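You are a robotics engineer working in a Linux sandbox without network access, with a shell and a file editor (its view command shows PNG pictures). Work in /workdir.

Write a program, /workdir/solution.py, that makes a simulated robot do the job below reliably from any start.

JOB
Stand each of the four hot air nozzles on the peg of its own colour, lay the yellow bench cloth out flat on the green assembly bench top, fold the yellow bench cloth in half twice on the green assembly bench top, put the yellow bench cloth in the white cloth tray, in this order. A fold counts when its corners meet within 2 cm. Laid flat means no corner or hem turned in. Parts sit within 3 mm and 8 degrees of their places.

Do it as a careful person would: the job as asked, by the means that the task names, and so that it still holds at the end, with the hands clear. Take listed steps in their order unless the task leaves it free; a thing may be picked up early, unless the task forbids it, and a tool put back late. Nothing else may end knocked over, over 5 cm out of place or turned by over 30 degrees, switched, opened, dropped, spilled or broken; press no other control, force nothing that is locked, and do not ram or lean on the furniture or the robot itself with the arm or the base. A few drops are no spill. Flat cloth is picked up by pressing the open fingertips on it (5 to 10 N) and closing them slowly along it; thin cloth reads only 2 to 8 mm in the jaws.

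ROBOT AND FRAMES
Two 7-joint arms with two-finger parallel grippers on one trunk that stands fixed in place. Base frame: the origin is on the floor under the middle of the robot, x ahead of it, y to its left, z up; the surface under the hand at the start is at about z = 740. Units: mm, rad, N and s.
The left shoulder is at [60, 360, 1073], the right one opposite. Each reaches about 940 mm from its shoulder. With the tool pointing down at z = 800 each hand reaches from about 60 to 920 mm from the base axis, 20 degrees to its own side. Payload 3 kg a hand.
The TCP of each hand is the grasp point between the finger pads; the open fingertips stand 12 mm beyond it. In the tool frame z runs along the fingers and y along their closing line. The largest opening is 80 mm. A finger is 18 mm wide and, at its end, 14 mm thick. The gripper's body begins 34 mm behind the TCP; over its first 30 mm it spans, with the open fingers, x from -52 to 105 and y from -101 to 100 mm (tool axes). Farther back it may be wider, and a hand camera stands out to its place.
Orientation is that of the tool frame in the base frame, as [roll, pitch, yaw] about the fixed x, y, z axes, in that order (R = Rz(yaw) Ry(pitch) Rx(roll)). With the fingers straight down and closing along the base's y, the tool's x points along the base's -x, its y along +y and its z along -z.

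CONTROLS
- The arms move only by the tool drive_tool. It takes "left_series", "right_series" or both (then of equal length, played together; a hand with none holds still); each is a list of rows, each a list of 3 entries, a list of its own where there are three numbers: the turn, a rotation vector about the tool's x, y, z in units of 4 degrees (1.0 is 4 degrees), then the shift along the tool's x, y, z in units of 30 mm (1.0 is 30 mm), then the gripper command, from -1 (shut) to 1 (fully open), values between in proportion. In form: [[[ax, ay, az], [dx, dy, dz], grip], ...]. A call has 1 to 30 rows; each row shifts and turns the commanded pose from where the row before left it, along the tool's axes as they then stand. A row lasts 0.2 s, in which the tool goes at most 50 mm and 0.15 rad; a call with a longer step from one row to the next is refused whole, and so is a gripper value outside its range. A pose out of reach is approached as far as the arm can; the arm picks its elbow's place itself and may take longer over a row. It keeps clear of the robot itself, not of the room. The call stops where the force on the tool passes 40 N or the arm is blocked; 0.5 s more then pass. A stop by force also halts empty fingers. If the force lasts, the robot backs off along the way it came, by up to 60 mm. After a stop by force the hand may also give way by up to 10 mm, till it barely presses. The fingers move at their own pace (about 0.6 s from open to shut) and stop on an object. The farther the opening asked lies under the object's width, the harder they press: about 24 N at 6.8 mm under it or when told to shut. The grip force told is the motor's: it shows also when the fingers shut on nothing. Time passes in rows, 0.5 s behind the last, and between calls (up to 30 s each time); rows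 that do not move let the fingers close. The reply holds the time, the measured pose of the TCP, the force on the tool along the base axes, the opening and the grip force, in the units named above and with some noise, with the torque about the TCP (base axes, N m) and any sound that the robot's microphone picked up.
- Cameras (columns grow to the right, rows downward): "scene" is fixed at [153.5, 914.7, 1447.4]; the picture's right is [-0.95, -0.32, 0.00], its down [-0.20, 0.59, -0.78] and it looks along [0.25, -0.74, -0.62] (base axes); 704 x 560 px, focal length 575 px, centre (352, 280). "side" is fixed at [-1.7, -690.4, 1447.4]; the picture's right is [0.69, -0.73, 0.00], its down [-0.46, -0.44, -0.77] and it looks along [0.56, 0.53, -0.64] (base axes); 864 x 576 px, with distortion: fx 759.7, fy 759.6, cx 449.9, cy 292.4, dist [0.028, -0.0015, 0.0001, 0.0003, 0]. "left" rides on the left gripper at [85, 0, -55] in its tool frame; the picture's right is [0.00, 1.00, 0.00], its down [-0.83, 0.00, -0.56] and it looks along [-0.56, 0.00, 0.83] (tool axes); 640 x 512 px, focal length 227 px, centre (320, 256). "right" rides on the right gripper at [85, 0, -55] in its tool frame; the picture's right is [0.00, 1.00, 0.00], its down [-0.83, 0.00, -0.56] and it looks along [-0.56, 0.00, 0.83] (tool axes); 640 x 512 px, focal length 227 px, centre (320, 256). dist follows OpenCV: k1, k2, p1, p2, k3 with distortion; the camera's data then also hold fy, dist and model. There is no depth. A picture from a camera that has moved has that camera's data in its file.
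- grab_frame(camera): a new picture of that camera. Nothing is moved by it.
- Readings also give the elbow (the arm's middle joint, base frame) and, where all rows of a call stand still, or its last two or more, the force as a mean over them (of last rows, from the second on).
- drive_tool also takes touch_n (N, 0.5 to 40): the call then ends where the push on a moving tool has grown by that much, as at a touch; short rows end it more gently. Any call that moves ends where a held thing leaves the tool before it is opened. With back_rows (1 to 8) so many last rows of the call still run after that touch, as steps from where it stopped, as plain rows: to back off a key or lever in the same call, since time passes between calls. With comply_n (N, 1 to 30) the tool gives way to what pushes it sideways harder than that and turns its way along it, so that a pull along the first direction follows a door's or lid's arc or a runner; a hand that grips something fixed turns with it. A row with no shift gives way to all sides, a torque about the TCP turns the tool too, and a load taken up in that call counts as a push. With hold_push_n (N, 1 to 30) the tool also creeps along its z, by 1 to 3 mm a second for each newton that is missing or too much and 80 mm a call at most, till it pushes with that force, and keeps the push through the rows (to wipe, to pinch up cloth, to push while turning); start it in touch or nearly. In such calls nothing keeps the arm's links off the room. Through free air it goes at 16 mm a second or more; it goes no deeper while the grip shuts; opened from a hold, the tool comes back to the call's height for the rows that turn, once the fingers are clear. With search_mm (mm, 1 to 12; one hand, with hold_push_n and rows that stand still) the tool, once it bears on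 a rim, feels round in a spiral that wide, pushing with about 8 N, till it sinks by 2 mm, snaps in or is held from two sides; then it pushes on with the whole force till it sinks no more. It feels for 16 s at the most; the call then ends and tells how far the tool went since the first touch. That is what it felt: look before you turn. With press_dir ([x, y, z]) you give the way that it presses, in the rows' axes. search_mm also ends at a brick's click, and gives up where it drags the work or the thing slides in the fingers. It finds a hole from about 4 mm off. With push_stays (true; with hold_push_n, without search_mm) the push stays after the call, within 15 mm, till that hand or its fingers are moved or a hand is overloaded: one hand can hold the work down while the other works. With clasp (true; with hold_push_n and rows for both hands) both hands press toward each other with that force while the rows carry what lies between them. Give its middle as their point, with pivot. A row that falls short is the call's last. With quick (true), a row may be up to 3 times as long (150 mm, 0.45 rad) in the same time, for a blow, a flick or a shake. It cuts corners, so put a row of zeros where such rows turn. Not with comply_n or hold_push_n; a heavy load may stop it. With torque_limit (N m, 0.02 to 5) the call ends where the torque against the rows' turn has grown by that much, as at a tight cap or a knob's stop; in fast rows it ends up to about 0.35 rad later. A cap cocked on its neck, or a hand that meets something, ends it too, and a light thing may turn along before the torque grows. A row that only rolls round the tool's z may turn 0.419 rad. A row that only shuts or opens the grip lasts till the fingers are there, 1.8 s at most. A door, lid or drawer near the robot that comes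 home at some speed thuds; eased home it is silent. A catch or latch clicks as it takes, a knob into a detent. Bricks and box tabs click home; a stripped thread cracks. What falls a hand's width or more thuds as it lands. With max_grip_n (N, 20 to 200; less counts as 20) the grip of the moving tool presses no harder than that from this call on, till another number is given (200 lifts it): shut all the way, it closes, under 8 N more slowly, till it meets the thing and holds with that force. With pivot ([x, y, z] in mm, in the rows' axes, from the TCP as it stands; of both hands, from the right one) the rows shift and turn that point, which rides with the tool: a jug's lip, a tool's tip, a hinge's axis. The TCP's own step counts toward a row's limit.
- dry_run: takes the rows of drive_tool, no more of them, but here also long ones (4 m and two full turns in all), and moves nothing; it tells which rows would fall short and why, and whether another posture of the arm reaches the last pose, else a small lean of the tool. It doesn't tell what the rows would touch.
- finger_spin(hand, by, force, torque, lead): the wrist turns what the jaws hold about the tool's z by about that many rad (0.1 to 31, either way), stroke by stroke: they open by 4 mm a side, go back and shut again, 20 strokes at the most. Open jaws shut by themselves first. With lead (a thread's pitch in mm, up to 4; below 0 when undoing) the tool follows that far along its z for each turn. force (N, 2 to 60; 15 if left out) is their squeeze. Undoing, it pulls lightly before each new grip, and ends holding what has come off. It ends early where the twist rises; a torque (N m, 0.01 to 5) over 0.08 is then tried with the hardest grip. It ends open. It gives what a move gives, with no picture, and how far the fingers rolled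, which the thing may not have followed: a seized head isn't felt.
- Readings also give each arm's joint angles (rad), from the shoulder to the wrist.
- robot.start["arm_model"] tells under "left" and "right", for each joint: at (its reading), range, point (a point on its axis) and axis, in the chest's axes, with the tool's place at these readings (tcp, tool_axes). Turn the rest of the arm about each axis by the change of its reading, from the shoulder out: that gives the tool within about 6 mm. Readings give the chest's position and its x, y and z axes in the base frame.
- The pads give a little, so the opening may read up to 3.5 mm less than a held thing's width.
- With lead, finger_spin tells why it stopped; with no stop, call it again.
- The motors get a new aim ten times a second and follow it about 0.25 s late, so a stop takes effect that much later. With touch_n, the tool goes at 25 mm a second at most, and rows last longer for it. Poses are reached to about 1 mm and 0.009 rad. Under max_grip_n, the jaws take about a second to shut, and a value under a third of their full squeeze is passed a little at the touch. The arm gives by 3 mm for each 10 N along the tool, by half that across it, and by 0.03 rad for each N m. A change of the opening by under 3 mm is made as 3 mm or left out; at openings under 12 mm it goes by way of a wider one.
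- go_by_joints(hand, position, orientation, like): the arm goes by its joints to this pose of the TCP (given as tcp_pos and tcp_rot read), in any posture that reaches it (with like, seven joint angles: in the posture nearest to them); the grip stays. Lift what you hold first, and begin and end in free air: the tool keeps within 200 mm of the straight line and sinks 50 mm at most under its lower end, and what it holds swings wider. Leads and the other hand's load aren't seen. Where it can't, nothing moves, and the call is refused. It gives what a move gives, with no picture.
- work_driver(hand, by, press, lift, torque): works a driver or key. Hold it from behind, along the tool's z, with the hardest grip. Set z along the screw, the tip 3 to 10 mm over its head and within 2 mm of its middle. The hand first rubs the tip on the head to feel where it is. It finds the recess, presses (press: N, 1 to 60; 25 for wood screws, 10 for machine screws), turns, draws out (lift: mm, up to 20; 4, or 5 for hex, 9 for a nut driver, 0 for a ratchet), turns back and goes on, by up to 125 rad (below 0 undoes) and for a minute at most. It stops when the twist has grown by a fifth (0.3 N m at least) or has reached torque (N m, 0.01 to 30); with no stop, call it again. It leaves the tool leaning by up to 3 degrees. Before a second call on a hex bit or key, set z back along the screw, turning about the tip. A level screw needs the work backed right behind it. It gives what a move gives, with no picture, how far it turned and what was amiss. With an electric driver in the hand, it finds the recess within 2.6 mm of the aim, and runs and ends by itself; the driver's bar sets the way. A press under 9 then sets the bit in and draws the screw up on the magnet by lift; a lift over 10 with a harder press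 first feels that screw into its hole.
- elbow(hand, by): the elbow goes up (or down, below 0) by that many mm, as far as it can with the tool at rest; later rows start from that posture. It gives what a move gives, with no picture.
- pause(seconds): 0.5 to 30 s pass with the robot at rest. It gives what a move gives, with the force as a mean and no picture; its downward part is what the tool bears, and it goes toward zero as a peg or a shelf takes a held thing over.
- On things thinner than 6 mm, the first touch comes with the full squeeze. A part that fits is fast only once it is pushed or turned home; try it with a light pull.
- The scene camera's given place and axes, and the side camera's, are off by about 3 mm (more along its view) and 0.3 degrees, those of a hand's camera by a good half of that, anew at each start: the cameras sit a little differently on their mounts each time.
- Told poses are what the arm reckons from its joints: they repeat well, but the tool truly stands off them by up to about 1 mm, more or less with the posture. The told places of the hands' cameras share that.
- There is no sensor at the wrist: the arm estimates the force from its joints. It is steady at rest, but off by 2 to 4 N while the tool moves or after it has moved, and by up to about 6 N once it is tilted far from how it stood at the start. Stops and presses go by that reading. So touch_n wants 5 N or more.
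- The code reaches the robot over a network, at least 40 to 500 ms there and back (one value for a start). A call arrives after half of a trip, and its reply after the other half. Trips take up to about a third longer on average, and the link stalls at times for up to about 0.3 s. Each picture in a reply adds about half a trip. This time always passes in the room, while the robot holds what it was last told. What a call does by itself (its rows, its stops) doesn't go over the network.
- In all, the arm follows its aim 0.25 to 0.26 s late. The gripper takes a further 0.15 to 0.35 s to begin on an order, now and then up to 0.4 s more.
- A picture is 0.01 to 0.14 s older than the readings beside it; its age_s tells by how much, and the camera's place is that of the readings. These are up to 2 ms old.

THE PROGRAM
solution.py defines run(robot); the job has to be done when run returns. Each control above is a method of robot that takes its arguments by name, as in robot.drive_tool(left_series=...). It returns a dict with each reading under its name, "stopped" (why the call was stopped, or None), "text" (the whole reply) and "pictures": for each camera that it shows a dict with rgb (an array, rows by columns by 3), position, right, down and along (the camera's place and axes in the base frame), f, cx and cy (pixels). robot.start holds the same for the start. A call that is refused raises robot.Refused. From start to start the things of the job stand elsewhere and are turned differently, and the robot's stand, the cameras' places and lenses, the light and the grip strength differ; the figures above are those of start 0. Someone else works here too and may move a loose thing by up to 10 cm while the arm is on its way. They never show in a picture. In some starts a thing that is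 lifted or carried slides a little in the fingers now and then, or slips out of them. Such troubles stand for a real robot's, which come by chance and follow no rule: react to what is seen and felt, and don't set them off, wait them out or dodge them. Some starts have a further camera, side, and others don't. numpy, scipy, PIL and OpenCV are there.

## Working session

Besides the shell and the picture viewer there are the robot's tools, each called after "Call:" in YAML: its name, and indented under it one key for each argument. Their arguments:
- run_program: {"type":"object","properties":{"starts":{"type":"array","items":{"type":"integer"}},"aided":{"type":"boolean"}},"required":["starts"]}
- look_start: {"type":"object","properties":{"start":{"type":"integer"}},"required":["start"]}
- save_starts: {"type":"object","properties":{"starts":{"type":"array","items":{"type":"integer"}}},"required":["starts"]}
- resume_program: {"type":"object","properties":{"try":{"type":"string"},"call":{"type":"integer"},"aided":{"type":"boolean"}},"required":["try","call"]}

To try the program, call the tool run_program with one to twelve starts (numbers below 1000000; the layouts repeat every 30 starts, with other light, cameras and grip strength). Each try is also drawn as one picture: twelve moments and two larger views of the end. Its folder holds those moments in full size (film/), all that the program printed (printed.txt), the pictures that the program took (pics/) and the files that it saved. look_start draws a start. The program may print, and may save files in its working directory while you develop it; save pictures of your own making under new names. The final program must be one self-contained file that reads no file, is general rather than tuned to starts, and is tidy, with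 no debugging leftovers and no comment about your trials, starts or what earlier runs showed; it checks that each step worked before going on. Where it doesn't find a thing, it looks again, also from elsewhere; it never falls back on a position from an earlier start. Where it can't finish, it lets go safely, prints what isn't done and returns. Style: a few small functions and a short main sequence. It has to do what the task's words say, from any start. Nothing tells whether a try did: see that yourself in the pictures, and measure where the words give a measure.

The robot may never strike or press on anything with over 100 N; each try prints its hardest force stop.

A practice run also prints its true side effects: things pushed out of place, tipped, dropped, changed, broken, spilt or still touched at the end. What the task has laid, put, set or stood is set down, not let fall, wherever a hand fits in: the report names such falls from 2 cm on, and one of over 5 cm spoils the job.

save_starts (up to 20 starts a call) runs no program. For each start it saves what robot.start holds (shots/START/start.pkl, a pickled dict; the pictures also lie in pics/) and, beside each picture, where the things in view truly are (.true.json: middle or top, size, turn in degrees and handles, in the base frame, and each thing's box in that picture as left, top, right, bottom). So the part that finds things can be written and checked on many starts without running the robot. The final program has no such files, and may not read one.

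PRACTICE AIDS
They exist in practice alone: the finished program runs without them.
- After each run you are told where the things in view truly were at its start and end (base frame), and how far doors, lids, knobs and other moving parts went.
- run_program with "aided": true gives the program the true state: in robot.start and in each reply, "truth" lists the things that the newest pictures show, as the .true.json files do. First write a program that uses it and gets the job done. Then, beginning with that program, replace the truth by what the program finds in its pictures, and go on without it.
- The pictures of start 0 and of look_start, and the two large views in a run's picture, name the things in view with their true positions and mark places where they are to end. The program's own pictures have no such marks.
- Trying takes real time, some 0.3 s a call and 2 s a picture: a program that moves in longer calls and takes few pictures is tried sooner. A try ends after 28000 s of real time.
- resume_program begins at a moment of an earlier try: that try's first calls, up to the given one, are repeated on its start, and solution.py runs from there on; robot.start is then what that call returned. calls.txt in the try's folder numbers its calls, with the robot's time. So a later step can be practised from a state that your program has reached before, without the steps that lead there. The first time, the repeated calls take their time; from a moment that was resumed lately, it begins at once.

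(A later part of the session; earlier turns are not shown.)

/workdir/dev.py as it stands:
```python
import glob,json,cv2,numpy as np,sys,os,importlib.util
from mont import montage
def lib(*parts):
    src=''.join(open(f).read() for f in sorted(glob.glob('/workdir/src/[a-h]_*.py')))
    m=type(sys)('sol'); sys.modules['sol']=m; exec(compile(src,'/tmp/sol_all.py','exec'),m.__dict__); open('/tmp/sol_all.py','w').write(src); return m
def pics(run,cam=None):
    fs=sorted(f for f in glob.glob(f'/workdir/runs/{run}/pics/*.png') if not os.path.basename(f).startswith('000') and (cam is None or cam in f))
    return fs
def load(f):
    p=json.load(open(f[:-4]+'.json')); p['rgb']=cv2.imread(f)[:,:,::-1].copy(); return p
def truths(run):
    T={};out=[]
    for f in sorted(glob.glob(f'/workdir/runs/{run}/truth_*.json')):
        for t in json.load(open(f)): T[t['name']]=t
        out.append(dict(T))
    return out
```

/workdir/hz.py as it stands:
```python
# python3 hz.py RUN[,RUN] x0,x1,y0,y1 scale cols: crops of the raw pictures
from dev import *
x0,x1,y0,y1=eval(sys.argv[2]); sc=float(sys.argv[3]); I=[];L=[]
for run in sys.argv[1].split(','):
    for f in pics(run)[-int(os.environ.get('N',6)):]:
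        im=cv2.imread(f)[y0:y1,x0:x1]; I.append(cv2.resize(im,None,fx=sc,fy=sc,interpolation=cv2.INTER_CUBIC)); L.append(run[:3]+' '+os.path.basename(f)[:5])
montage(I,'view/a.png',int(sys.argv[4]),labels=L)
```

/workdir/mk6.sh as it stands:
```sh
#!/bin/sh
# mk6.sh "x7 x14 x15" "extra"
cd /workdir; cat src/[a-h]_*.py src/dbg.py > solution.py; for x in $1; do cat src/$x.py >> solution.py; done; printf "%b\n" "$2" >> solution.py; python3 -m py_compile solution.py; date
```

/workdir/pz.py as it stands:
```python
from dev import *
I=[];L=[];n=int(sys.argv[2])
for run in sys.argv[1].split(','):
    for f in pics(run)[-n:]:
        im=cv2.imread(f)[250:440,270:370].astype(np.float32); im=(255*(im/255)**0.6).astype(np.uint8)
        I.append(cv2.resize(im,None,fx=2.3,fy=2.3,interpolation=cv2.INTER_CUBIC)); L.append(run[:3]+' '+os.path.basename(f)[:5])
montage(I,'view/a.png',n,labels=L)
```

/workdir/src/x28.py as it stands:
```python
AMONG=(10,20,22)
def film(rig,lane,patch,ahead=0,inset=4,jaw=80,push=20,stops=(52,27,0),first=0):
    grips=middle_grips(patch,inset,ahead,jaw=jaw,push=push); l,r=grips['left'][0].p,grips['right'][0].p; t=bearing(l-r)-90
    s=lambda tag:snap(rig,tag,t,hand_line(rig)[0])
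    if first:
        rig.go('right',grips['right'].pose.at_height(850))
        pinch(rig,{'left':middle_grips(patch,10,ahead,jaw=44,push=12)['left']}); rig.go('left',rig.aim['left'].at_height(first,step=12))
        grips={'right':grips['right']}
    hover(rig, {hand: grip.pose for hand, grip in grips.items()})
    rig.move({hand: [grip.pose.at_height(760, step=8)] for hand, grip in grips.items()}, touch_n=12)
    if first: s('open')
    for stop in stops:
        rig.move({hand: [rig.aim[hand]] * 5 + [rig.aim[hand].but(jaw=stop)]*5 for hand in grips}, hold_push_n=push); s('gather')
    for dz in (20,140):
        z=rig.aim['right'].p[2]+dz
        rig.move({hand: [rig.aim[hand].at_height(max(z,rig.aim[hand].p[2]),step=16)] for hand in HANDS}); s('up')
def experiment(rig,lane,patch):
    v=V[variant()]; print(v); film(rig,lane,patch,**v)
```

Call:
resume_program:
  try: "063_start22"
  call: 115
  aided: true

```text
start 22: the program ran to its end; ended at 345 s after 14 calls; force stops 0; side effects: bench cloth is still touched; picture: runs/083_start22/film.png
truly, at the start (base frame, mm): fine nozzle middle [348.0, -468.0, 769.0], turned 41.0 degrees; small nozzle middle [350.0, -329.0, 769.0], turned 89.0 degrees; medium nozzle middle [415.0, -548.0, 751.0], turned 57.0 degrees; wide nozzle middle [357.0, -404.0, 769.0], turned -88.0 degrees; yellow bench cloth middle [523.0, -31.0, 765.0], its own corners [[579.0, 5.0, 742.0], [605.0, -72.0, 751.0], [465.0, -65.0, 761.0], [568.0, 78.0, 741.0]], 16% lying open; green assembly bench top top [600.0, -40.0, 740.0], turned -90.0 degrees; white cloth tray top [527.0, 290.0, 744.0], turned 83.0 degrees; nozzle rack middle [485.0, -400.0, 760.0], turned -90.0 degrees; nozzle panel middle [435.0, -400.0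, 744.0], turned -90.0 degrees; cloth tray middle [527.0, 290.0, 755.0], turned -97.0 degrees
truly, at the end (base frame, mm): fine nozzle middle [348.0, -468.0, 769.0], turned 41.0 degrees; small nozzle middle [350.0, -329.0, 769.0], turned 89.0 degrees; medium nozzle middle [415.0, -548.0, 751.0], turned 57.0 degrees; wide nozzle middle [357.0, -404.0, 769.0], turned -88.0 degrees; yellow bench cloth middle [522.0, -55.0, 813.0], its own corners [[482.0, -135.0, 741.0], [607.0, -73.0, 741.0], [589.0, -148.0, 763.0], [575.0, -157.0, 762.0]], 15% lying open; green assembly bench top top [600.0, -40.0, 740.0], turned -90.0 degrees; white cloth tray top [527.0, 290.0, 744.0], turned 83.0 degrees; nozzle rack middle [485.0, -400.0, 760.0], turned -90.0 degrees; cloth tray middle [527.0, 290.0, 755.0], turned -97.0 degrees; nozzle panel middle [435.0, -400.0, 744.0], turned -90.0 degrees
{'jaw': 42, 'stops': (30, 18, 8, 0)}
gather [[-142,-99,1],[144,-100,1],[142,-99,11],[-138,-105,6]] 28.6 29.0
gather [[-142,-97,1],[143,-99,1],[140,-99,11],[-134,-104,7]] 18.1 18.2
gather [[-142,-95,1],[142,-96,1],[134,-99,11],[-126,-105,7]] 8.2 8.6
gather [[-144,-94,1],[142,-95,1],[133,-98,11],[-127,-105,7]] 2.9 2.2
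up [[-144,-94,1],[142,-95,1],[132,-98,10],[-127,-104,8]] 2.9 2.2
up [[-76,-35,1],[64,-42,1],[6,-97,23],[-7,-100,22]] 2.9 2.2
```

Call:
resume_program:
  try: "063_start22"
  call: 115
  aided: true

```text
start 22: the program ran to its end; ended at 327 s after 2 calls; force stops 0; side effects: none; picture: runs/084_start22/film.png
truly, at the start (base frame, mm): fine nozzle middle [348.0, -468.0, 769.0], turned 41.0 degrees; small nozzle middle [350.0, -329.0, 769.0], turned 89.0 degrees; medium nozzle middle [415.0, -548.0, 751.0], turned 57.0 degrees; wide nozzle middle [357.0, -404.0, 769.0], turned -88.0 degrees; yellow bench cloth middle [523.0, -31.0, 765.0], its own corners [[579.0, 5.0, 742.0], [605.0, -72.0, 751.0], [465.0, -65.0, 761.0], [568.0, 78.0, 741.0]], 16% lying open; green assembly bench top top [600.0, -40.0, 740.0], turned -90.0 degrees; white cloth tray top [527.0, 290.0, 744.0], turned 83.0 degrees; nozzle rack middle [485.0, -400.0, 760.0], turned -90.0 degrees; nozzle panel middle [435.0, -400.0, 744.0], turned -90.0 degrees; cloth tray middle [527.0, 290.0, 755.0], turned -97.0 degrees
truly, at the end (base frame, mm): fine nozzle middle [348.0, -468.0, 769.0], turned 41.0 degrees; small nozzle middle [350.0, -329.0, 769.0], turned 89.0 degrees; medium nozzle middle [415.0, -548.0, 751.0], turned 57.0 degrees; wide nozzle middle [357.0, -404.0, 769.0], turned -88.0 degrees; yellow bench cloth middle [530.0, -69.0, 742.0], its own corners [[446.0, -224.0, 741.0], [706.0, -81.0, 741.0], [704.0, -83.0, 751.0], [453.0, -229.0, 746.0]], 51% lying open; green assembly bench top top [600.0, -40.0, 740.0], turned -90.0 degrees; white cloth tray top [527.0, 290.0, 744.0], turned 83.0 degrees; nozzle rack middle [485.0, -400.0, 760.0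], turned -90.0 degrees; nozzle panel middle [435.0, -400.0, 744.0], turned -90.0 degrees
{'jaw': 60, 'stops': (40, 20, 0), 'first': 810}

    try: _pi(rig,grips)
         ~~~^^^^^^^^^^^
  File "solution.py", line 953, in pinch
    hover(rig, {hand: grip.pose for hand, grip in grips.items()})
    ~~~~~^^^^^^^^^^^^^^^^^^^^^^^^^^^^^^^^^^^^^^^^^^^^^^^^^^^^^^^^
  File "solution.py", line 948, in hover
    raise Slipped
<run_path>.Slipped
```

```bash
cd /workdir && python3 pz.py 083_start22,084_start22 6
```

```text
(no output)
```

```bash
cd /workdir && python3 pz.py 083_start22 6; cat runs/084_start22/log.txt | head -5 | cut -c1-420
```

```text
[   5] #1 t=325.6 drive  |r [576.5, -154.2, 849.9] F[-0.3, 0.4, -0.1] o59.0 q[0.1, 0.4, 0.2, 2.2, -0.2, 0.6, -1.6] 
[   6] #2 t=327.3 drive  |l [543.0, -45.2, 1046.5] F[0.5, -1.2, 0.3] o70.1 q[0.4, 0.3, 0.3, 1.7, -0.2, 1.2, -0.6] {'left hand out of reach, approached as far as the arm can': 'row 2 (row 2: the arm would meet the other arm; short by 20.0 mm and 0.035 rad)'}
   NOTE p44:70
Traceback (most recent call last):
  File "solution.py", line 1383, in run
```

View /workdir/view/a.png

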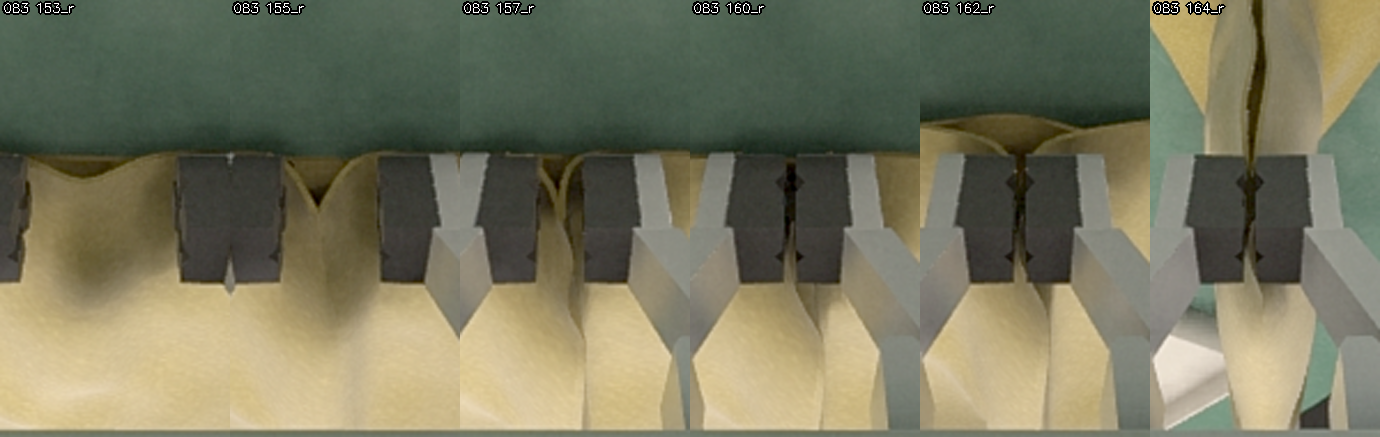

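```bash
cd /workdir && sed -i "s/        rig.go('right',grips\['right'\].pose.at_height(850))/        rig.move({h:[g.pose.at_height(850)] for h,g in grips.items()})/" src/x28.py; rm -rf lock/*; ./mk6.sh "x7 x21 x28" "V=[dict(jaw=60,stops=(40,20,0),first=815)]"
```

```text
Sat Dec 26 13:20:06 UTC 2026
```

Call:
resume_program:
  try: "063_start22"
  call: 115
  aided: true

```text
start 22: the program ran to its end; ended at 358 s after 19 calls; force stops 1, the hardest at 40 N; side effects: bench cloth is still touched; picture: runs/085_start22/film.png
truly, at the start (base frame, mm): fine nozzle middle [348.0, -468.0, 769.0], turned 41.0 degrees; small nozzle middle [350.0, -329.0, 769.0], turned 89.0 degrees; medium nozzle middle [415.0, -548.0, 751.0], turned 57.0 degrees; wide nozzle middle [357.0, -404.0, 769.0], turned -88.0 degrees; yellow bench cloth middle [523.0, -31.0, 765.0], its own corners [[579.0, 5.0, 742.0], [605.0, -72.0, 751.0], [465.0, -65.0, 761.0], [568.0, 78.0, 741.0]], 16% lying open; green assembly bench top top [600.0, -40.0, 740.0], turned -90.0 degrees; white cloth tray top [527.0, 290.0, 744.0], turned 83.0 degrees; nozzle rack middle [485.0, -400.0, 760.0], turned -90.0 degrees; nozzle panel middle [435.0, -400.0, 744.0], turned -90.0 degrees; cloth tray middle [527.0, 290.0, 755.0], turned -97.0 degrees
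truly, at the end (base frame, mm): fine nozzle middle [348.0, -468.0, 769.0], turned 41.0 degrees; small nozzle middle [350.0, -329.0, 769.0], turned 89.0 degrees; medium nozzle middle [415.0, -548.0, 751.0], turned 57.0 degrees; wide nozzle middle [357.0, -404.0, 769.0], turned -88.0 degrees; yellow bench cloth middle [502.0, -29.0, 806.0], its own corners [[441.0, -118.0, 741.0], [604.0, -18.0, 741.0], [600.0, -19.0, 749.0], [449.0, -121.0, 745.0]], 17% lying open; green assembly bench top top [600.0, -40.0, 740.0], turned -90.0 degrees; white cloth tray top [527.0, 290.0, 744.0], turned 83.0 degrees; nozzle rack middle [485.0, -400.0, 760.0], turned -90.0 degrees; cloth tray middle [527.0, 290.0, 755.0], turned -97.0 degrees; nozzle panel middle [435.0, -400.0, 744.0], turned -90.0 degrees
{'jaw': 60, 'stops': (40, 20, 0), 'first': 815}
open [[-142,-69,1],[145,-70,1],[141,-67,12],[-138,-75,7]] 3.8 59.0
gather [[-143,-69,1],[139,-71,1],[135,-69,12],[-139,-74,7]] 3.8 39.7
gather [[-144,-69,1],[131,-74,1],[129,-71,11],[-141,-74,7]] 3.8 19.0
gather [[-145,-69,1],[125,-77,1],[123,-74,11],[-142,-74,7]] 3.8 0.0
up [[-145,-69,1],[122,-79,1],[120,-75,12],[-142,-74,7]] 3.8 0.0
up [[-103,2,1],[89,9,1],[85,10,9],[-97,-4,5]] 3.8 0.0
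```

```bash
cd /workdir && python3 hz.py 085_start22 200,440,200,440 1.15 6
```

```text
(no output)
```

View /workdir/view/a.png

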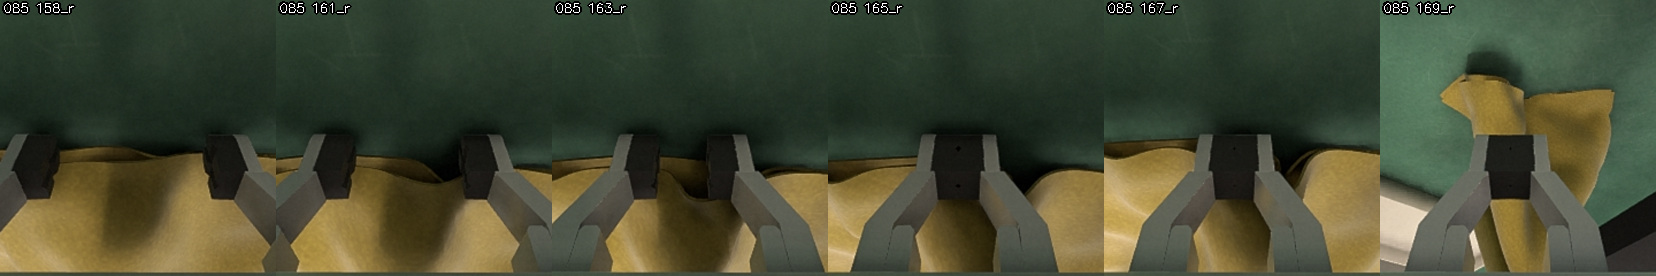

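```bash
cd /workdir && rm -rf lock/*; ./mk6.sh "x7 x21 x28" "V=[dict(jaw=60,stops=(40,20,0),first=815,inset=26,push=14),dict(jaw=76,stops=(50,25,0),first=795,inset=18,push=14)]"
```

```text
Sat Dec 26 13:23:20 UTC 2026
```

Call:
resume_program:
  try: "063_start22"
  call: 115
  aided: true

```text
start 22: the program ran to its end; ended at 355 s after 19 calls; force stops 0; side effects: bench cloth is still touched; picture: runs/086_start22/film.png
truly, at the start (base frame, mm): fine nozzle middle [348.0, -468.0, 769.0], turned 41.0 degrees; small nozzle middle [350.0, -329.0, 769.0], turned 89.0 degrees; medium nozzle middle [415.0, -548.0, 751.0], turned 57.0 degrees; wide nozzle middle [357.0, -404.0, 769.0], turned -88.0 degrees; yellow bench cloth middle [523.0, -31.0, 765.0], its own corners [[579.0, 5.0, 742.0], [605.0, -72.0, 751.0], [465.0, -65.0, 761.0], [568.0, 78.0, 741.0]], 16% lying open; green assembly bench top top [600.0, -40.0, 740.0], turned -90.0 degrees; white cloth tray top [527.0, 290.0, 744.0], turned 83.0 degrees; nozzle rack middle [485.0, -400.0, 760.0], turned -90.0 degrees; nozzle panel middle [435.0, -400.0, 744.0], turned -90.0 degrees; cloth tray middle [527.0, 290.0, 755.0], turned -97.0 degrees
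truly, at the end (base frame, mm): fine nozzle middle [348.0, -468.0, 769.0], turned 41.0 degrees; small nozzle middle [350.0, -329.0, 769.0], turned 89.0 degrees; medium nozzle middle [415.0, -548.0, 751.0], turned 57.0 degrees; wide nozzle middle [357.0, -404.0, 769.0], turned -88.0 degrees; yellow bench cloth middle [527.0, -66.0, 839.0], its own corners [[552.0, -154.0, 764.0], [579.0, -141.0, 764.0], [592.0, -139.0, 770.0], [553.0, -164.0, 800.0]], 8% lying open; green assembly bench top top [600.0, -40.0, 740.0], turned -90.0 degrees; white cloth tray top [527.0, 290.0, 744.0], turned 83.0 degrees; nozzle rack middle [485.0, -400.0, 760.0], turned -90.0 degrees; cloth tray middle [527.0, 290.0, 755.0], turned -97.0 degrees; nozzle panel middle [435.0, -400.0, 744.0], turned -90.0 degrees
{'jaw': 60, 'stops': (40, 20, 0), 'first': 815, 'inset': 26, 'push': 14}
open [[-142,-80,1],[145,-81,1],[140,-78,12],[-138,-86,7]] 4.2 59.0
gather [[-133,-85,1],[140,-82,1],[135,-80,11],[-128,-90,7]] 4.2 40.2
gather [[-124,-87,1],[133,-85,1],[127,-84,11],[-116,-94,7]] 4.2 18.6
gather [[-124,-87,1],[132,-85,1],[127,-84,11],[-109,-95,8]] 4.2 4.8
up [[-120,-90,1],[130,-85,1],[124,-85,11],[-100,-98,7]] 4.2 3.7
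up [[-19,-96,23],[10,-98,24],[21,-102,30],[-24,-104,60]] 4.2 3.7
```

Call:
resume_program:
  try: "063_start22"
  call: 115
  aided: true

```text
start 22: the program ran to its end; ended at 358 s after 19 calls; force stops 0; side effects: bench cloth is still touched; picture: runs/087_start22/film.png
truly, at the start (base frame, mm): fine nozzle middle [348.0, -468.0, 769.0], turned 41.0 degrees; small nozzle middle [350.0, -329.0, 769.0], turned 89.0 degrees; medium nozzle middle [415.0, -548.0, 751.0], turned 57.0 degrees; wide nozzle middle [357.0, -404.0, 769.0], turned -88.0 degrees; yellow bench cloth middle [523.0, -31.0, 765.0], its own corners [[579.0, 5.0, 742.0], [605.0, -72.0, 751.0], [465.0, -65.0, 761.0], [568.0, 78.0, 741.0]], 16% lying open; green assembly bench top top [600.0, -40.0, 740.0], turned -90.0 degrees; white cloth tray top [527.0, 290.0, 744.0], turned 83.0 degrees; nozzle rack middle [485.0, -400.0, 760.0], turned -90.0 degrees; nozzle panel middle [435.0, -400.0, 744.0], turned -90.0 degrees; cloth tray middle [527.0, 290.0, 755.0], turned -97.0 degrees
truly, at the end (base frame, mm): fine nozzle middle [348.0, -468.0, 769.0], turned 41.0 degrees; small nozzle middle [350.0, -329.0, 769.0], turned 89.0 degrees; medium nozzle middle [415.0, -548.0, 751.0], turned 57.0 degrees; wide nozzle middle [357.0, -404.0, 769.0], turned -88.0 degrees; yellow bench cloth middle [532.0, -72.0, 845.0], its own corners [[572.0, -162.0, 780.0], [582.0, -154.0, 781.0], [596.0, -148.0, 785.0], [568.0, -174.0, 800.0]], 7% lying open; green assembly bench top top [600.0, -40.0, 740.0], turned -90.0 degrees; white cloth tray top [527.0, 290.0, 744.0], turned 83.0 degrees; nozzle rack middle [485.0, -400.0, 760.0], turned -90.0 degrees; cloth tray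 middle [527.0, 290.0, 755.0], turned -97.0 degrees; nozzle panel middle [435.0, -400.0, 744.0], turned -90.0 degrees
{'jaw': 76, 'stops': (50, 25, 0), 'first': 795, 'inset': 18, 'push': 14}
open [[-144,-85,1],[147,-87,1],[143,-86,12],[-140,-91,7]] 3.0 77.0
gather [[-131,-90,1],[135,-92,1],[130,-90,12],[-126,-97,8]] 3.0 48.5
gather [[-119,-98,1],[123,-98,1],[118,-95,12],[-110,-104,7]] 3.0 23.7
gather [[-113,-101,1],[118,-100,1],[113,-98,12],[-102,-107,7]] 3.0 6.7
up [[-113,-101,1],[116,-102,1],[111,-100,11],[-101,-109,7]] 3.0 6.1
up [[-8,-108,40],[2,-105,41],[18,-108,45],[-18,-116,60]] 3.0 6.1
```

```bash
cd /workdir && python3 hz.py 086_start22,087_start22 230,410,220,440 1.55 6
```

```text
(no output)
```

View /workdir/view/a.png

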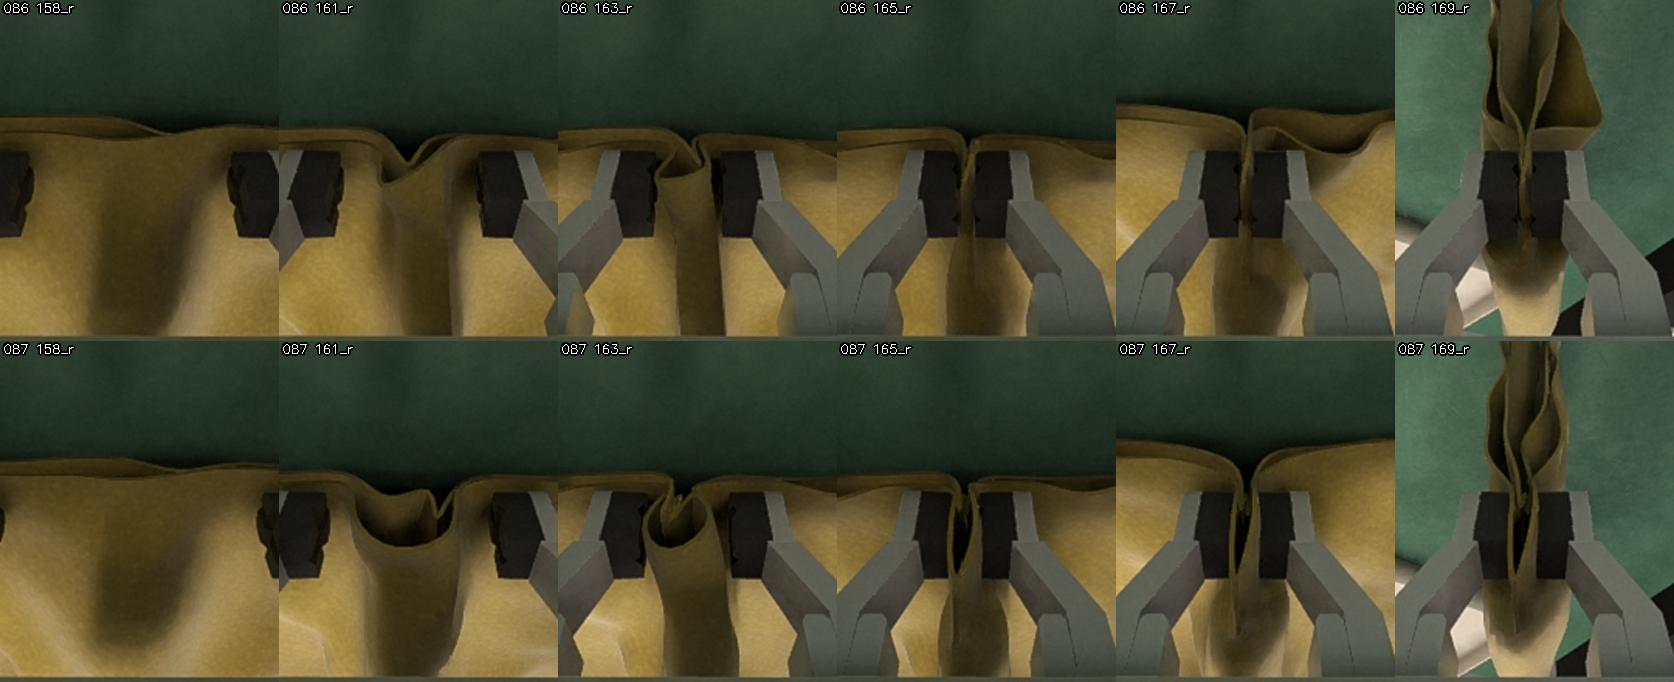

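```bash
cd /workdir && wc -l src/*.py && cat src/a_rig.py
```

```text
   279 src/a_rig.py
   222 src/b_noz_see.py
   169 src/c_noz_do.py
   150 src/d_cloth_see.py
    52 src/dbg.py
   422 src/e_cloth_do.py
    28 src/f_main.py
    13 src/x1.py
    31 src/x10.py
    22 src/x11.py
    29 src/x12.py
    26 src/x13.py
     9 src/x14.py
     7 src/x15.py
    15 src/x16.py
    16 src/x17.py
    14 src/x18.py
    15 src/x19.py
     7 src/x2.py
    13 src/x20.py
    18 src/x21.py
     7 src/x22.py
    27 src/x23.py
    19 src/x24.py
    11 src/x25.py
     2 src/x26.py
    49 src/x27.py
    18 src/x28.py
    32 src/x3.py
    30 src/x4.py
    52 src/x5.py
    38 src/x6.py
    44 src/x7.py
    10 src/x8.py
    48 src/x9.py
  1944 total
"""Stand four nozzles on their pegs, spread a cloth, fold it twice and put it in the tray.

Lengths are in mm and angles in degrees, in the robot's base frame.
"""
from contextlib import suppress
from functools import cached_property
from itertools import product
from typing import NamedTuple

import cv2
import numpy as np
from scipy import ndimage
from scipy.optimize import least_squares
from scipy.spatial.transform import Rotation

BENCH_Z = 740.0
BENCH_TINT = np.array([-0.33, 0.0, -0.20], np.float32)
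HANDS = ("left", "right")
SIDE = {"left": 1, "right": -1}
UP = np.array([0.0, 0.0, 1.0])


class Trouble(Exception):
    """A step could not be carried out."""


class Slipped(Exception):
    """A grip missed or was lost; the step can be tried again."""


def vec(*values):
    return np.array(values, float)


def unit(v):
    return np.asarray(v, float) / max(np.linalg.norm(v), 1e-9)


def length(v):
    return float(np.linalg.norm(v))


def heading(angle):
    """The level unit vector at this angle from the x axis."""
    return vec(np.cos(np.radians(angle)), np.sin(np.radians(angle)), 0)


def bearing(v):
    return float(np.degrees(np.arctan2(v[1], v[0])))


def wrap(angle, middle=0.0, period=360.0):
    return (angle - middle + period / 2) % period - period / 2 + middle


def at_height(p, z):
    return vec(p[0], p[1], z)


# ---------------------------------------------------------------- moving

FINGERS_DOWN = np.diag([-1.0, 1.0, -1.0])
SHOULDER = {"left": vec(60, 360, 1073), "right": vec(60, -360, 1073)}


class Pose(NamedTuple):
    """A hand's aim. At yaw 0 its camera is on the robot's side; tilt lowers the camera."""
    p: np.ndarray
    yaw: float = 0.0
    tilt: float = 0.0
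    roll: float = 0.0
    jaw: float = 80.0
    step: float = 45.0

    @property
    def axes(self):
        turn = Rotation.from_euler("ZYX", [self.yaw, -self.tilt, self.roll], degrees=True)
        return turn.as_matrix() @ FINGERS_DOWN

    def but(self, **changes):
        return self._replace(**changes)

    def moved(self, shift, **changes):
        return self._replace(p=self.p + shift, **changes)

    def backed(self, distance, **changes):
        return self.moved(-distance * self.axes[:, 2], **changes)

    def at_height(self, z, **changes):
        return self._replace(p=at_height(self.p, z), **changes)

    def touching(self, z):
        """The pose at the height where the lowest edge of its fingertips is at z."""
        return self.at_height(z + abs(self.axes[2]) @ (9, self.jaw / 2 + 14, 12))

    def towards(self, other, share):
        return Pose(*(a + (b - a) * share for a, b in zip(self, other)))


def eased(pose, hand="right", least=0):
    """Leans a pose that the arm could not reach upright: inwards near its shoulder, outwards far from it."""
    out = pose.p - SHOULDER[hand]
    far, leans = length(out[:2]), np.radians(np.arange(60))
    wrist = np.hypot(far - 210 * np.sin(leans) - 88 * np.cos(leans), out[2] + 210 * np.cos(leans) - 88 * np.sin(leans))
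    lean = max(least, np.argmax(wrist <= max(690, wrist.min()))) - np.clip((300 - far) / 3.5, 0, 25)
    tilt, roll, _ = lean * heading(bearing(out) - pose.yaw)
    return pose.but(tilt=pose.tilt + tilt, roll=pose.roll + roll)


def rows_needed(start, end):
    turn = length([end.yaw - start.yaw, end.tilt - start.tilt, end.roll - start.roll])
    return int(np.ceil(max(length(end.p - start.p) / end.step, turn / min(7.5, end.step / 2), 1)))


def row_between(start, end):
    turn = Rotation.from_matrix(start.axes.T @ end.axes).as_rotvec(degrees=True)
    shift = start.axes.T @ (end.p - start.p)
    return [(turn / 4).tolist(), (shift / 30).tolist(), float(np.clip(end.jaw / 40 - 1, -1, 1))]


class Rig:
    """Moves the hands through lists of poses and keeps the latest readings."""

    def __init__(self, robot):
        self.robot = robot
        self.reading = robot.start
        self.aim = {hand: Pose(None) for hand in HANDS}
        self.mount = {hand: np.zeros(6) for hand in HANDS}
        for hand in HANDS:
            self.aim[hand] = self.measured(hand)

    def measured(self, hand):
        axes = Rotation.from_euler("xyz", self.reading[hand + "_tcp_rot"]).as_matrix()
        yaw, pitch, roll = Rotation.from_matrix(axes @ FINGERS_DOWN).as_euler("ZYX", degrees=True)
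        aim = self.aim[hand]
        return Pose(vec(*self.reading[hand + "_tcp_pos"]), wrap(yaw, aim.yaw), -pitch, roll, aim.jaw)

    def opening(self, hand):
        return self.reading[hand + "_opening"]

    def holds(self, hand):
        return self.aim[hand].jaw == 0 and self.opening(hand) > 0.7

    def track(self, paths):
        """Every hand's pose, row by row, from its present aim along its path."""
        track = {hand: [self.aim[hand]] for hand in paths}
        for leg in zip(*paths.values()):
            starts = [track[hand][-1] for hand in paths]
            count = max(map(rows_needed, starts, leg))
            for hand, start, end in zip(paths, starts, leg):
                track[hand] += [start.towards(end, (i + 1) / count) for i in range(count)]
        return track

    def move(self, paths, **options):
        """Follows the paths together. Returns why it ended early, or None."""
        track = self.track(paths)
        for first in range(0, len(next(iter(track.values()))) - 1, 30):
            part = {hand: poses[first:first + 31] for hand, poses in track.items()}
            series = {hand + "_series": list(map(row_between, poses, poses[1:])) for hand, poses in part.items()}
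            self.reading = self.robot.drive_tool(**series, **options)
            reason = self.reading["stopped"] or next((key for key in self.reading if "out of reach" in key), None)
            for hand, poses in part.items():
                self.aim[hand] = poses[-1].but(step=45.0)
                if reason or "hold_push_n" in options:
                    self.aim[hand] = self.measured(hand)
            if reason:
                return reason
        return None

    def go(self, hand, *poses, **options):
        return self.move({hand: poses}, **options)

    def travel(self, hand, pose):
        """Takes an empty hand to a pose in free air, and sets its elbow upright if that has drifted aside."""
        pose = eased(pose, hand)
        self.go(hand, pose)
        if abs(self.reading[hand + "_joint angles"][2]) > 0.5:
            swing = bearing(pose.p - SHOULDER[hand])
            shoulder, wrist = -SIDE[hand] * np.radians([swing, swing - pose.yaw])
            turn = Rotation.from_matrix(pose.axes).as_euler("xyz")
            with suppress(self.robot.Refused):
                self.reading = self.robot.go_by_joints(hand=hand, position=pose.p.tolist(), orientation=turn.tolist(),
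                                                       like=[float(shoulder), 0, 0, 2.2, 0, 1, float(wrist)])
                self.aim[hand] = pose

    def look(self, hand):
        return View(self.robot.grab_frame(camera=hand)["pictures"][hand], self.mount[hand])


# ---------------------------------------------------------------- seeing

def bench_green(logs):
    return (logs[..., 0] - logs[..., 1] < -0.15) & (logs[..., 2] - logs[..., 1] < -0.05)


class View:
    """A picture with its camera; mount corrects the camera's place and turn in its own axes."""

    def __init__(self, picture, mount=np.zeros(6)):
        self.picture = picture
        self.rgb = np.ascontiguousarray(picture["rgb"])
        axes = np.array([picture["right"], picture["down"], picture["along"]], float).T
        self.place = vec(*picture["position"]) + axes @ mount[:3]
        self.axes = axes @ Rotation.from_rotvec(mount[3:], degrees=True).as_matrix()
        self.focal = picture["f"]
        self.centre = vec(picture["cx"], picture["cy"]) - 0.5

    def pixel(self, points):
        local = (np.asarray(points, float) - self.place) @ self.axes
        return self.centre + self.focal * local[..., :2] / np.maximum(local[..., 2:], 1e-3)

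    def ray(self, pixels):
        flat = (np.asarray(pixels, float) - self.centre) / self.focal
        return np.concatenate([flat, np.ones_like(flat[..., :1])], -1) @ self.axes.T

    def on_level(self, pixels, z):
        rays = self.ray(pixels)
        return self.place + rays * (z - self.place[2]) / np.minimum(rays[..., 2:], -1e-6)

    @cached_property
    def logs(self):
        """Log red, green and blue, balanced so that the green bench top has its usual tint."""
        logs = np.log(cv2.GaussianBlur(self.rgb.astype(np.float32), (0, 0), 0.8) + 6)
        tints = (logs - logs[..., 1:2])[bench_green(logs)]
        return logs + BENCH_TINT - np.median(tints, 0) if len(tints) > 15000 else logs

    @cached_property
    def bench(self):
        return bench_green(self.logs)

    @cached_property
    def cues(self):
        """How strongly each pixel looks like each collar colour, or like metal, from -1 to 1."""
        red, green, blue = np.moveaxis(self.logs, -1, 0)
        coarse = np.clip(self.logs[::2, ::2] * 44, 0, 255).astype(np.uint8)
        ground = cv2.resize(cv2.medianBlur(coarse, 41), red.shape[::-1]) / np.float32(44)
        blue_bench = ndimage.maximum_filter(ground[..., 2] - ground[..., 0], 41) > 0.4
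        yellow_hue = np.minimum(red - green + 0.1, green - red + 0.45)
        green_hue = np.minimum(green - blue, green - red) - 0.2
        cues = {"red": np.minimum(red - green - 0.45, green - blue + 0.3),
                "yellow": np.minimum(green - blue - 0.6, 2 * yellow_hue) - 9 * ndimage.maximum_filter(self.cloth, 9),
                "green": 2 * np.minimum(green - (red + blue) / 2 - 0.36, green_hue),
                "blue": np.minimum(blue - red - np.where(blue_bench, 0.66, 0.4), blue - green - 0.1)}
        change = self.logs - ground
        strange = np.linalg.norm(change - 0.85 * change.mean(-1, keepdims=True), axis=-1)
        cues["metal"] = np.minimum(2.5 * (strange - 0.1), -np.max(list(cues.values()), 0))
        return {name: np.clip(cue / 0.15, -1, 1) for name, cue in cues.items()}

    @cached_property
    def cloth(self):
        """The pixels of the patches of cloth yellow that are larger than a nozzle or run out of the picture."""
        red, green, blue = np.moveaxis(self.logs, -1, 0)
        yellow = (green - blue > 0.42) & (red - green > -0.08) & (red - green < 0.5)
        core = ndimage.binary_opening(yellow, np.ones((3, 3)))
        _, patches, stats, middles = cv2.connectedComponentsWithStats(core.astype(np.uint8))
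        left, top, width, _, pixels = stats.T
        large = (self.area(middles, pixels, BENCH_Z + 15) > 1300) | (left == 0) | (top == 0) | (left + width == red.shape[1])
        sheen = (green - blue > 0.24) & (red - green > -0.08)
        return ndimage.binary_fill_holes(ndimage.binary_dilation(core & large[patches], iterations=4, mask=sheen & ~self.bench))

    def area(self, middles, pixels, z):
        """The area, square to the line of sight, of patches of so many pixels that lie at this height."""
        depths = (self.on_level(middles, z) - self.place) @ self.axes[:, 2]
        return pixels * (depths / self.focal) ** 2 / np.linalg.norm(self.ray(middles), axis=-1)

    def sample(self, image, points, outside=0.0):
        """The image's values where the points show; outside where the hand hides them."""
        columns, rows = np.moveaxis(self.pixel(points), -1, 0)
        values = ndimage.map_coordinates(image, [rows, columns], order=1, cval=outside)
        hidden = (rows > 430) | ((rows > 312) & (np.abs(columns - self.centre[0]) > 75))
        return np.where(hidden, outside, values)


def blobs(view, colour, z, least, most):
    """The middle pixels of the patches of a colour whose area, taken at this height, lies between the bounds."""
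    mask = ndimage.binary_opening(view.cues[colour] > -0.3, np.ones((3, 3)))
    _, _, stats, middles = cv2.connectedComponentsWithStats(mask.astype(np.uint8))
    areas = view.area(middles[1:], stats[1:, cv2.CC_STAT_AREA], z)
    return middles[1:][(areas > least) & (areas < most)]
```

```bash
cd /workdir && cat src/d_cloth_see.py
```

```text
# ---------------------------------------------------------------- finding the cloth and the tray

CLOTH_LONG, CLOTH_SHORT = 420.0, 300.0
TRAY_LONG, TRAY_SHORT, TRAY_RIM_Z, TRAY_FLOOR_Z = 285.0, 215.0, 770.0, 744.0
MAP_ORIGIN = vec(200, -450, BENCH_Z + 2)
MAP = MAP_ORIGIN + np.moveaxis(np.indices((850, 1100, 1))[..., 0], 0, -1)


class Box(NamedTuple):
    long: float
    short: float
    turn: float


class Patch:
    """The cloth as it shows on the bench: its cells and its outline, both a millimetre apart."""

    def __init__(self, mask):
        columns, rows = cv2.findContours(mask.astype(np.uint8), cv2.RETR_EXTERNAL, cv2.CHAIN_APPROX_NONE)[0][0][:, 0].T
        outline = ndimage.gaussian_filter1d(MAP[rows, columns], 1.5, axis=0, mode="wrap")
        run = np.cumsum(np.linalg.norm(outline - np.roll(outline, 1, 0), axis=1))
        self.outline = outline[np.searchsorted(run, np.arange(run[-1]))]
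        self.cells = MAP[mask]
        self.middle = self.cells.mean(0)
        self.share = len(self.cells) / (CLOTH_LONG * CLOTH_SHORT)

    @cached_property
    def box(self):
        """The smallest rectangle round the cloth, with the bearing of its long side."""
        _, (first, second), turn = cv2.minAreaRect(self.outline[:, :2].astype(np.float32))
        return Box(max(first, second), min(first, second), wrap(turn + 90 * (second > first), 0, 180))

    def extreme(self, direction):
        reach = self.outline @ direction
        return self.outline[reach > reach.max() - 1].mean(0)

    @cached_property
    def quad(self):
        """The outermost places towards the box's four corners, as [near, far] by [right, left]."""
        return vec(*([self.extreme(heading(self.box.turn + angle)) for angle in end] for end in ((-135, 135), (-45, 45))))

    def bluntness(self, corner):
        """How far a corner lies inside the point where the two sides next to it would meet."""
        ways = [way * np.sign((corner - self.middle) @ way) for way in (heading(self.box.turn), heading(self.box.turn + 90))]
        reaches = [(self.edge(corner - 55 * one - 55 * other, one) - corner) @ one for one, other in (ways, ways[::-1])]
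        return sum(reaches) / np.sqrt(2)

    def edge(self, start, direction):
        """Where a line from inside leaves the cloth."""
        offsets = self.outline - start
        ahead = offsets[(np.abs(np.cross(offsets, direction)[:, 2]) < 12) & (offsets @ direction > 0)] @ direction
        return start + ahead.sum() / max(len(ahead), 1) * direction

    def sharpest(self, index):
        """The index of the outline's most pointed place near this one."""
        before, here, after = (self.outline.take(index + np.arange(-12, 13) + shift, 0, mode="wrap") for shift in (-25, 0, 25))
        return (index - 12 + np.linalg.norm(before + after - 2 * here, axis=1).argmax()) % len(self.outline)

    def legs(self, index):
        """The ways that the outline takes from its point of this index, forwards and backwards."""
        return [unit(np.subtract(*self.outline.take(index + way * np.array([50, 8]), 0, mode="wrap"))) for way in (1, -1)]

    def sides(self):
        """Each side's flaw as a straight, whole hem, its bearing from the middle, and its ends for the right and left hand."""
        (near_right, near_left), (far_right, far_left) = self.quad
        for direction, right, left in ((0, far_right, far_left), (180, near_right, near_left),
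                                       (90, near_left, far_left), (-90, far_right, near_right)):
            gaps = np.linalg.norm(np.linspace(right, left, 20)[:, None] - self.outline, axis=-1).min(1)
            whole = CLOTH_LONG if direction % 180 else CLOTH_SHORT
            out = heading(self.box.turn + direction)
            ends = [end + 0.7 * np.clip(self.bluntness(end) - 3, 0, 20) * out for end in (right, left)]
            yield gaps.max() + abs(length(left - right) - (whole - 5)), direction, *ends

    def flaps(self):
        """Where something may be turned in: the edge, the way out there and the flap's depth."""
        for turn, whole, count in ((self.box.turn, CLOTH_LONG, 2), (self.box.turn + 90, CLOTH_SHORT, 3)):
            way, offsets = heading(turn), self.cells @ heading(turn + 90)
            for offset in np.linspace(offsets.min() + 32, offsets.max() - 32, count):
                strip = self.cells[np.abs(offsets - offset) < 1]
                first, last = strip[np.argsort(strip @ way)[[0, -1]]]
                if length(last - first) < whole - 15:
                    yield from ((first, -way, 26), (last, way, 26))
        yield from self.ears()

    def ears(self):
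        for corner, angle in zip(self.quad.reshape(4, 3), (-135, 135, -45, 45)):
            if 9 < self.bluntness(corner) < 50:
                yield corner, heading(self.box.turn + angle), max(self.bluntness(corner), 18)

    def is_flat(self):
        return self.is_folded(0) and not any(self.flaps()) and all(flaw < 18 for flaw, *_ in self.sides())

    def is_folded(self, folds):
        """Whether the outline is that of the cloth lying flat after so many folds, with nothing turned in or astray."""
        long, short = (CLOTH_LONG, CLOTH_SHORT, CLOTH_LONG / 2, CLOTH_SHORT / 2)[folds:folds + 2]
        lengths = np.linalg.norm(self.quad[1] - self.quad[0], axis=-1)
        widths = np.linalg.norm(self.quad[:, 1] - self.quad[:, 0], axis=-1)
        full = lengths.min() > long - 15 and widths.min() > short - 15 and self.share > 0.965 / 2 ** folds
        return full and self.box.long < long + 18 and self.box.short < short + (15, 13, 18)[folds]


def cloth_patch(view):
    """The largest patch of cloth in the view, or None."""
    mask = view.sample(view.cloth.astype(np.float32), MAP) > 0.5
    count, labels, stats, _ = cv2.connectedComponentsWithStats(mask.astype(np.uint8))
    areas = stats[1:, cv2.CC_STAT_AREA]
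    return Patch(labels == 1 + areas.argmax()) if count > 1 and areas.max() > 3000 else None


class Tray(NamedTuple):
    """The tray's middle and the bearing of its long side."""
    x: float
    y: float
    turn: float

    def point(self, x, y, z):
        return vec(self.x, self.y, z) + x * heading(self.turn) + y * heading(self.turn + 90)

    def holds(self, patch):
        offsets = (patch.outline - self.point(0, 0, 0)) @ vec(heading(self.turn), heading(self.turn + 90)).T
        return (np.abs(offsets) < (TRAY_LONG / 2 + 4, TRAY_SHORT / 2 + 4)).all()

    def rim(self, margin=0.0):
        """Places all round the rim, so far outside it."""
        corners = vec([1, 1], [1, -1], [-1, -1], [-1, 1], [1, 1]) * (TRAY_LONG / 2 + margin, TRAY_SHORT / 2 + margin)
        local = np.concatenate([np.linspace(a, b, 24, endpoint=False) for a, b in zip(corners, corners[1:])])
        return vec(self.x, self.y, TRAY_RIM_Z) + local @ vec(heading(self.turn), heading(self.turn + 90))


def fit_tray(view):
    """The tray, if the view shows a white rim of its size with darker or coloured things outside."""
    red, green, blue = np.moveaxis(view.logs, -1, 0)
    level = np.median(red[view.bench]) if view.bench.any() else np.inf
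    white = np.clip(np.minimum.reduce([red - level - 0.35, red - green + 0.13, blue - green + 0.35]) / 0.1, -1, 1)

    def score(guesses, margins=(4, 12)):
        rims = vec(*([Tray(*guess).rim(sign * margin) for sign in (-1, 1) for margin in margins] for guess in guesses))
        inside, outside = np.split(view.sample(white, rims), 2, axis=1)
        return (inside - outside).mean((1, 2)) / 2

    _, _, stats, middles = cv2.connectedComponentsWithStats((white > 0).astype(np.uint8))
    places = view.on_level(middles[1:][stats[1:, cv2.CC_STAT_AREA] > 3000], TRAY_RIM_Z)
    guesses = [(x + dx, y + dy, turn) for x, y, _ in places for dx, dy in product((-30, 0, 30), repeat=2) for turn in range(-90, 90, 15)]
    if not guesses:
        return None
    rough, _ = climb(lambda g: score(g, (8, 20, 35)), vec(*guesses), vec(20, 20, 8), -np.inf, np.inf)
    best, match = climb(score, rough[None], vec(8, 8, 3), -np.inf, np.inf)
    return Tray(best[0], best[1], wrap(best[2], 0, 180)) if match > 0.55 else None
```

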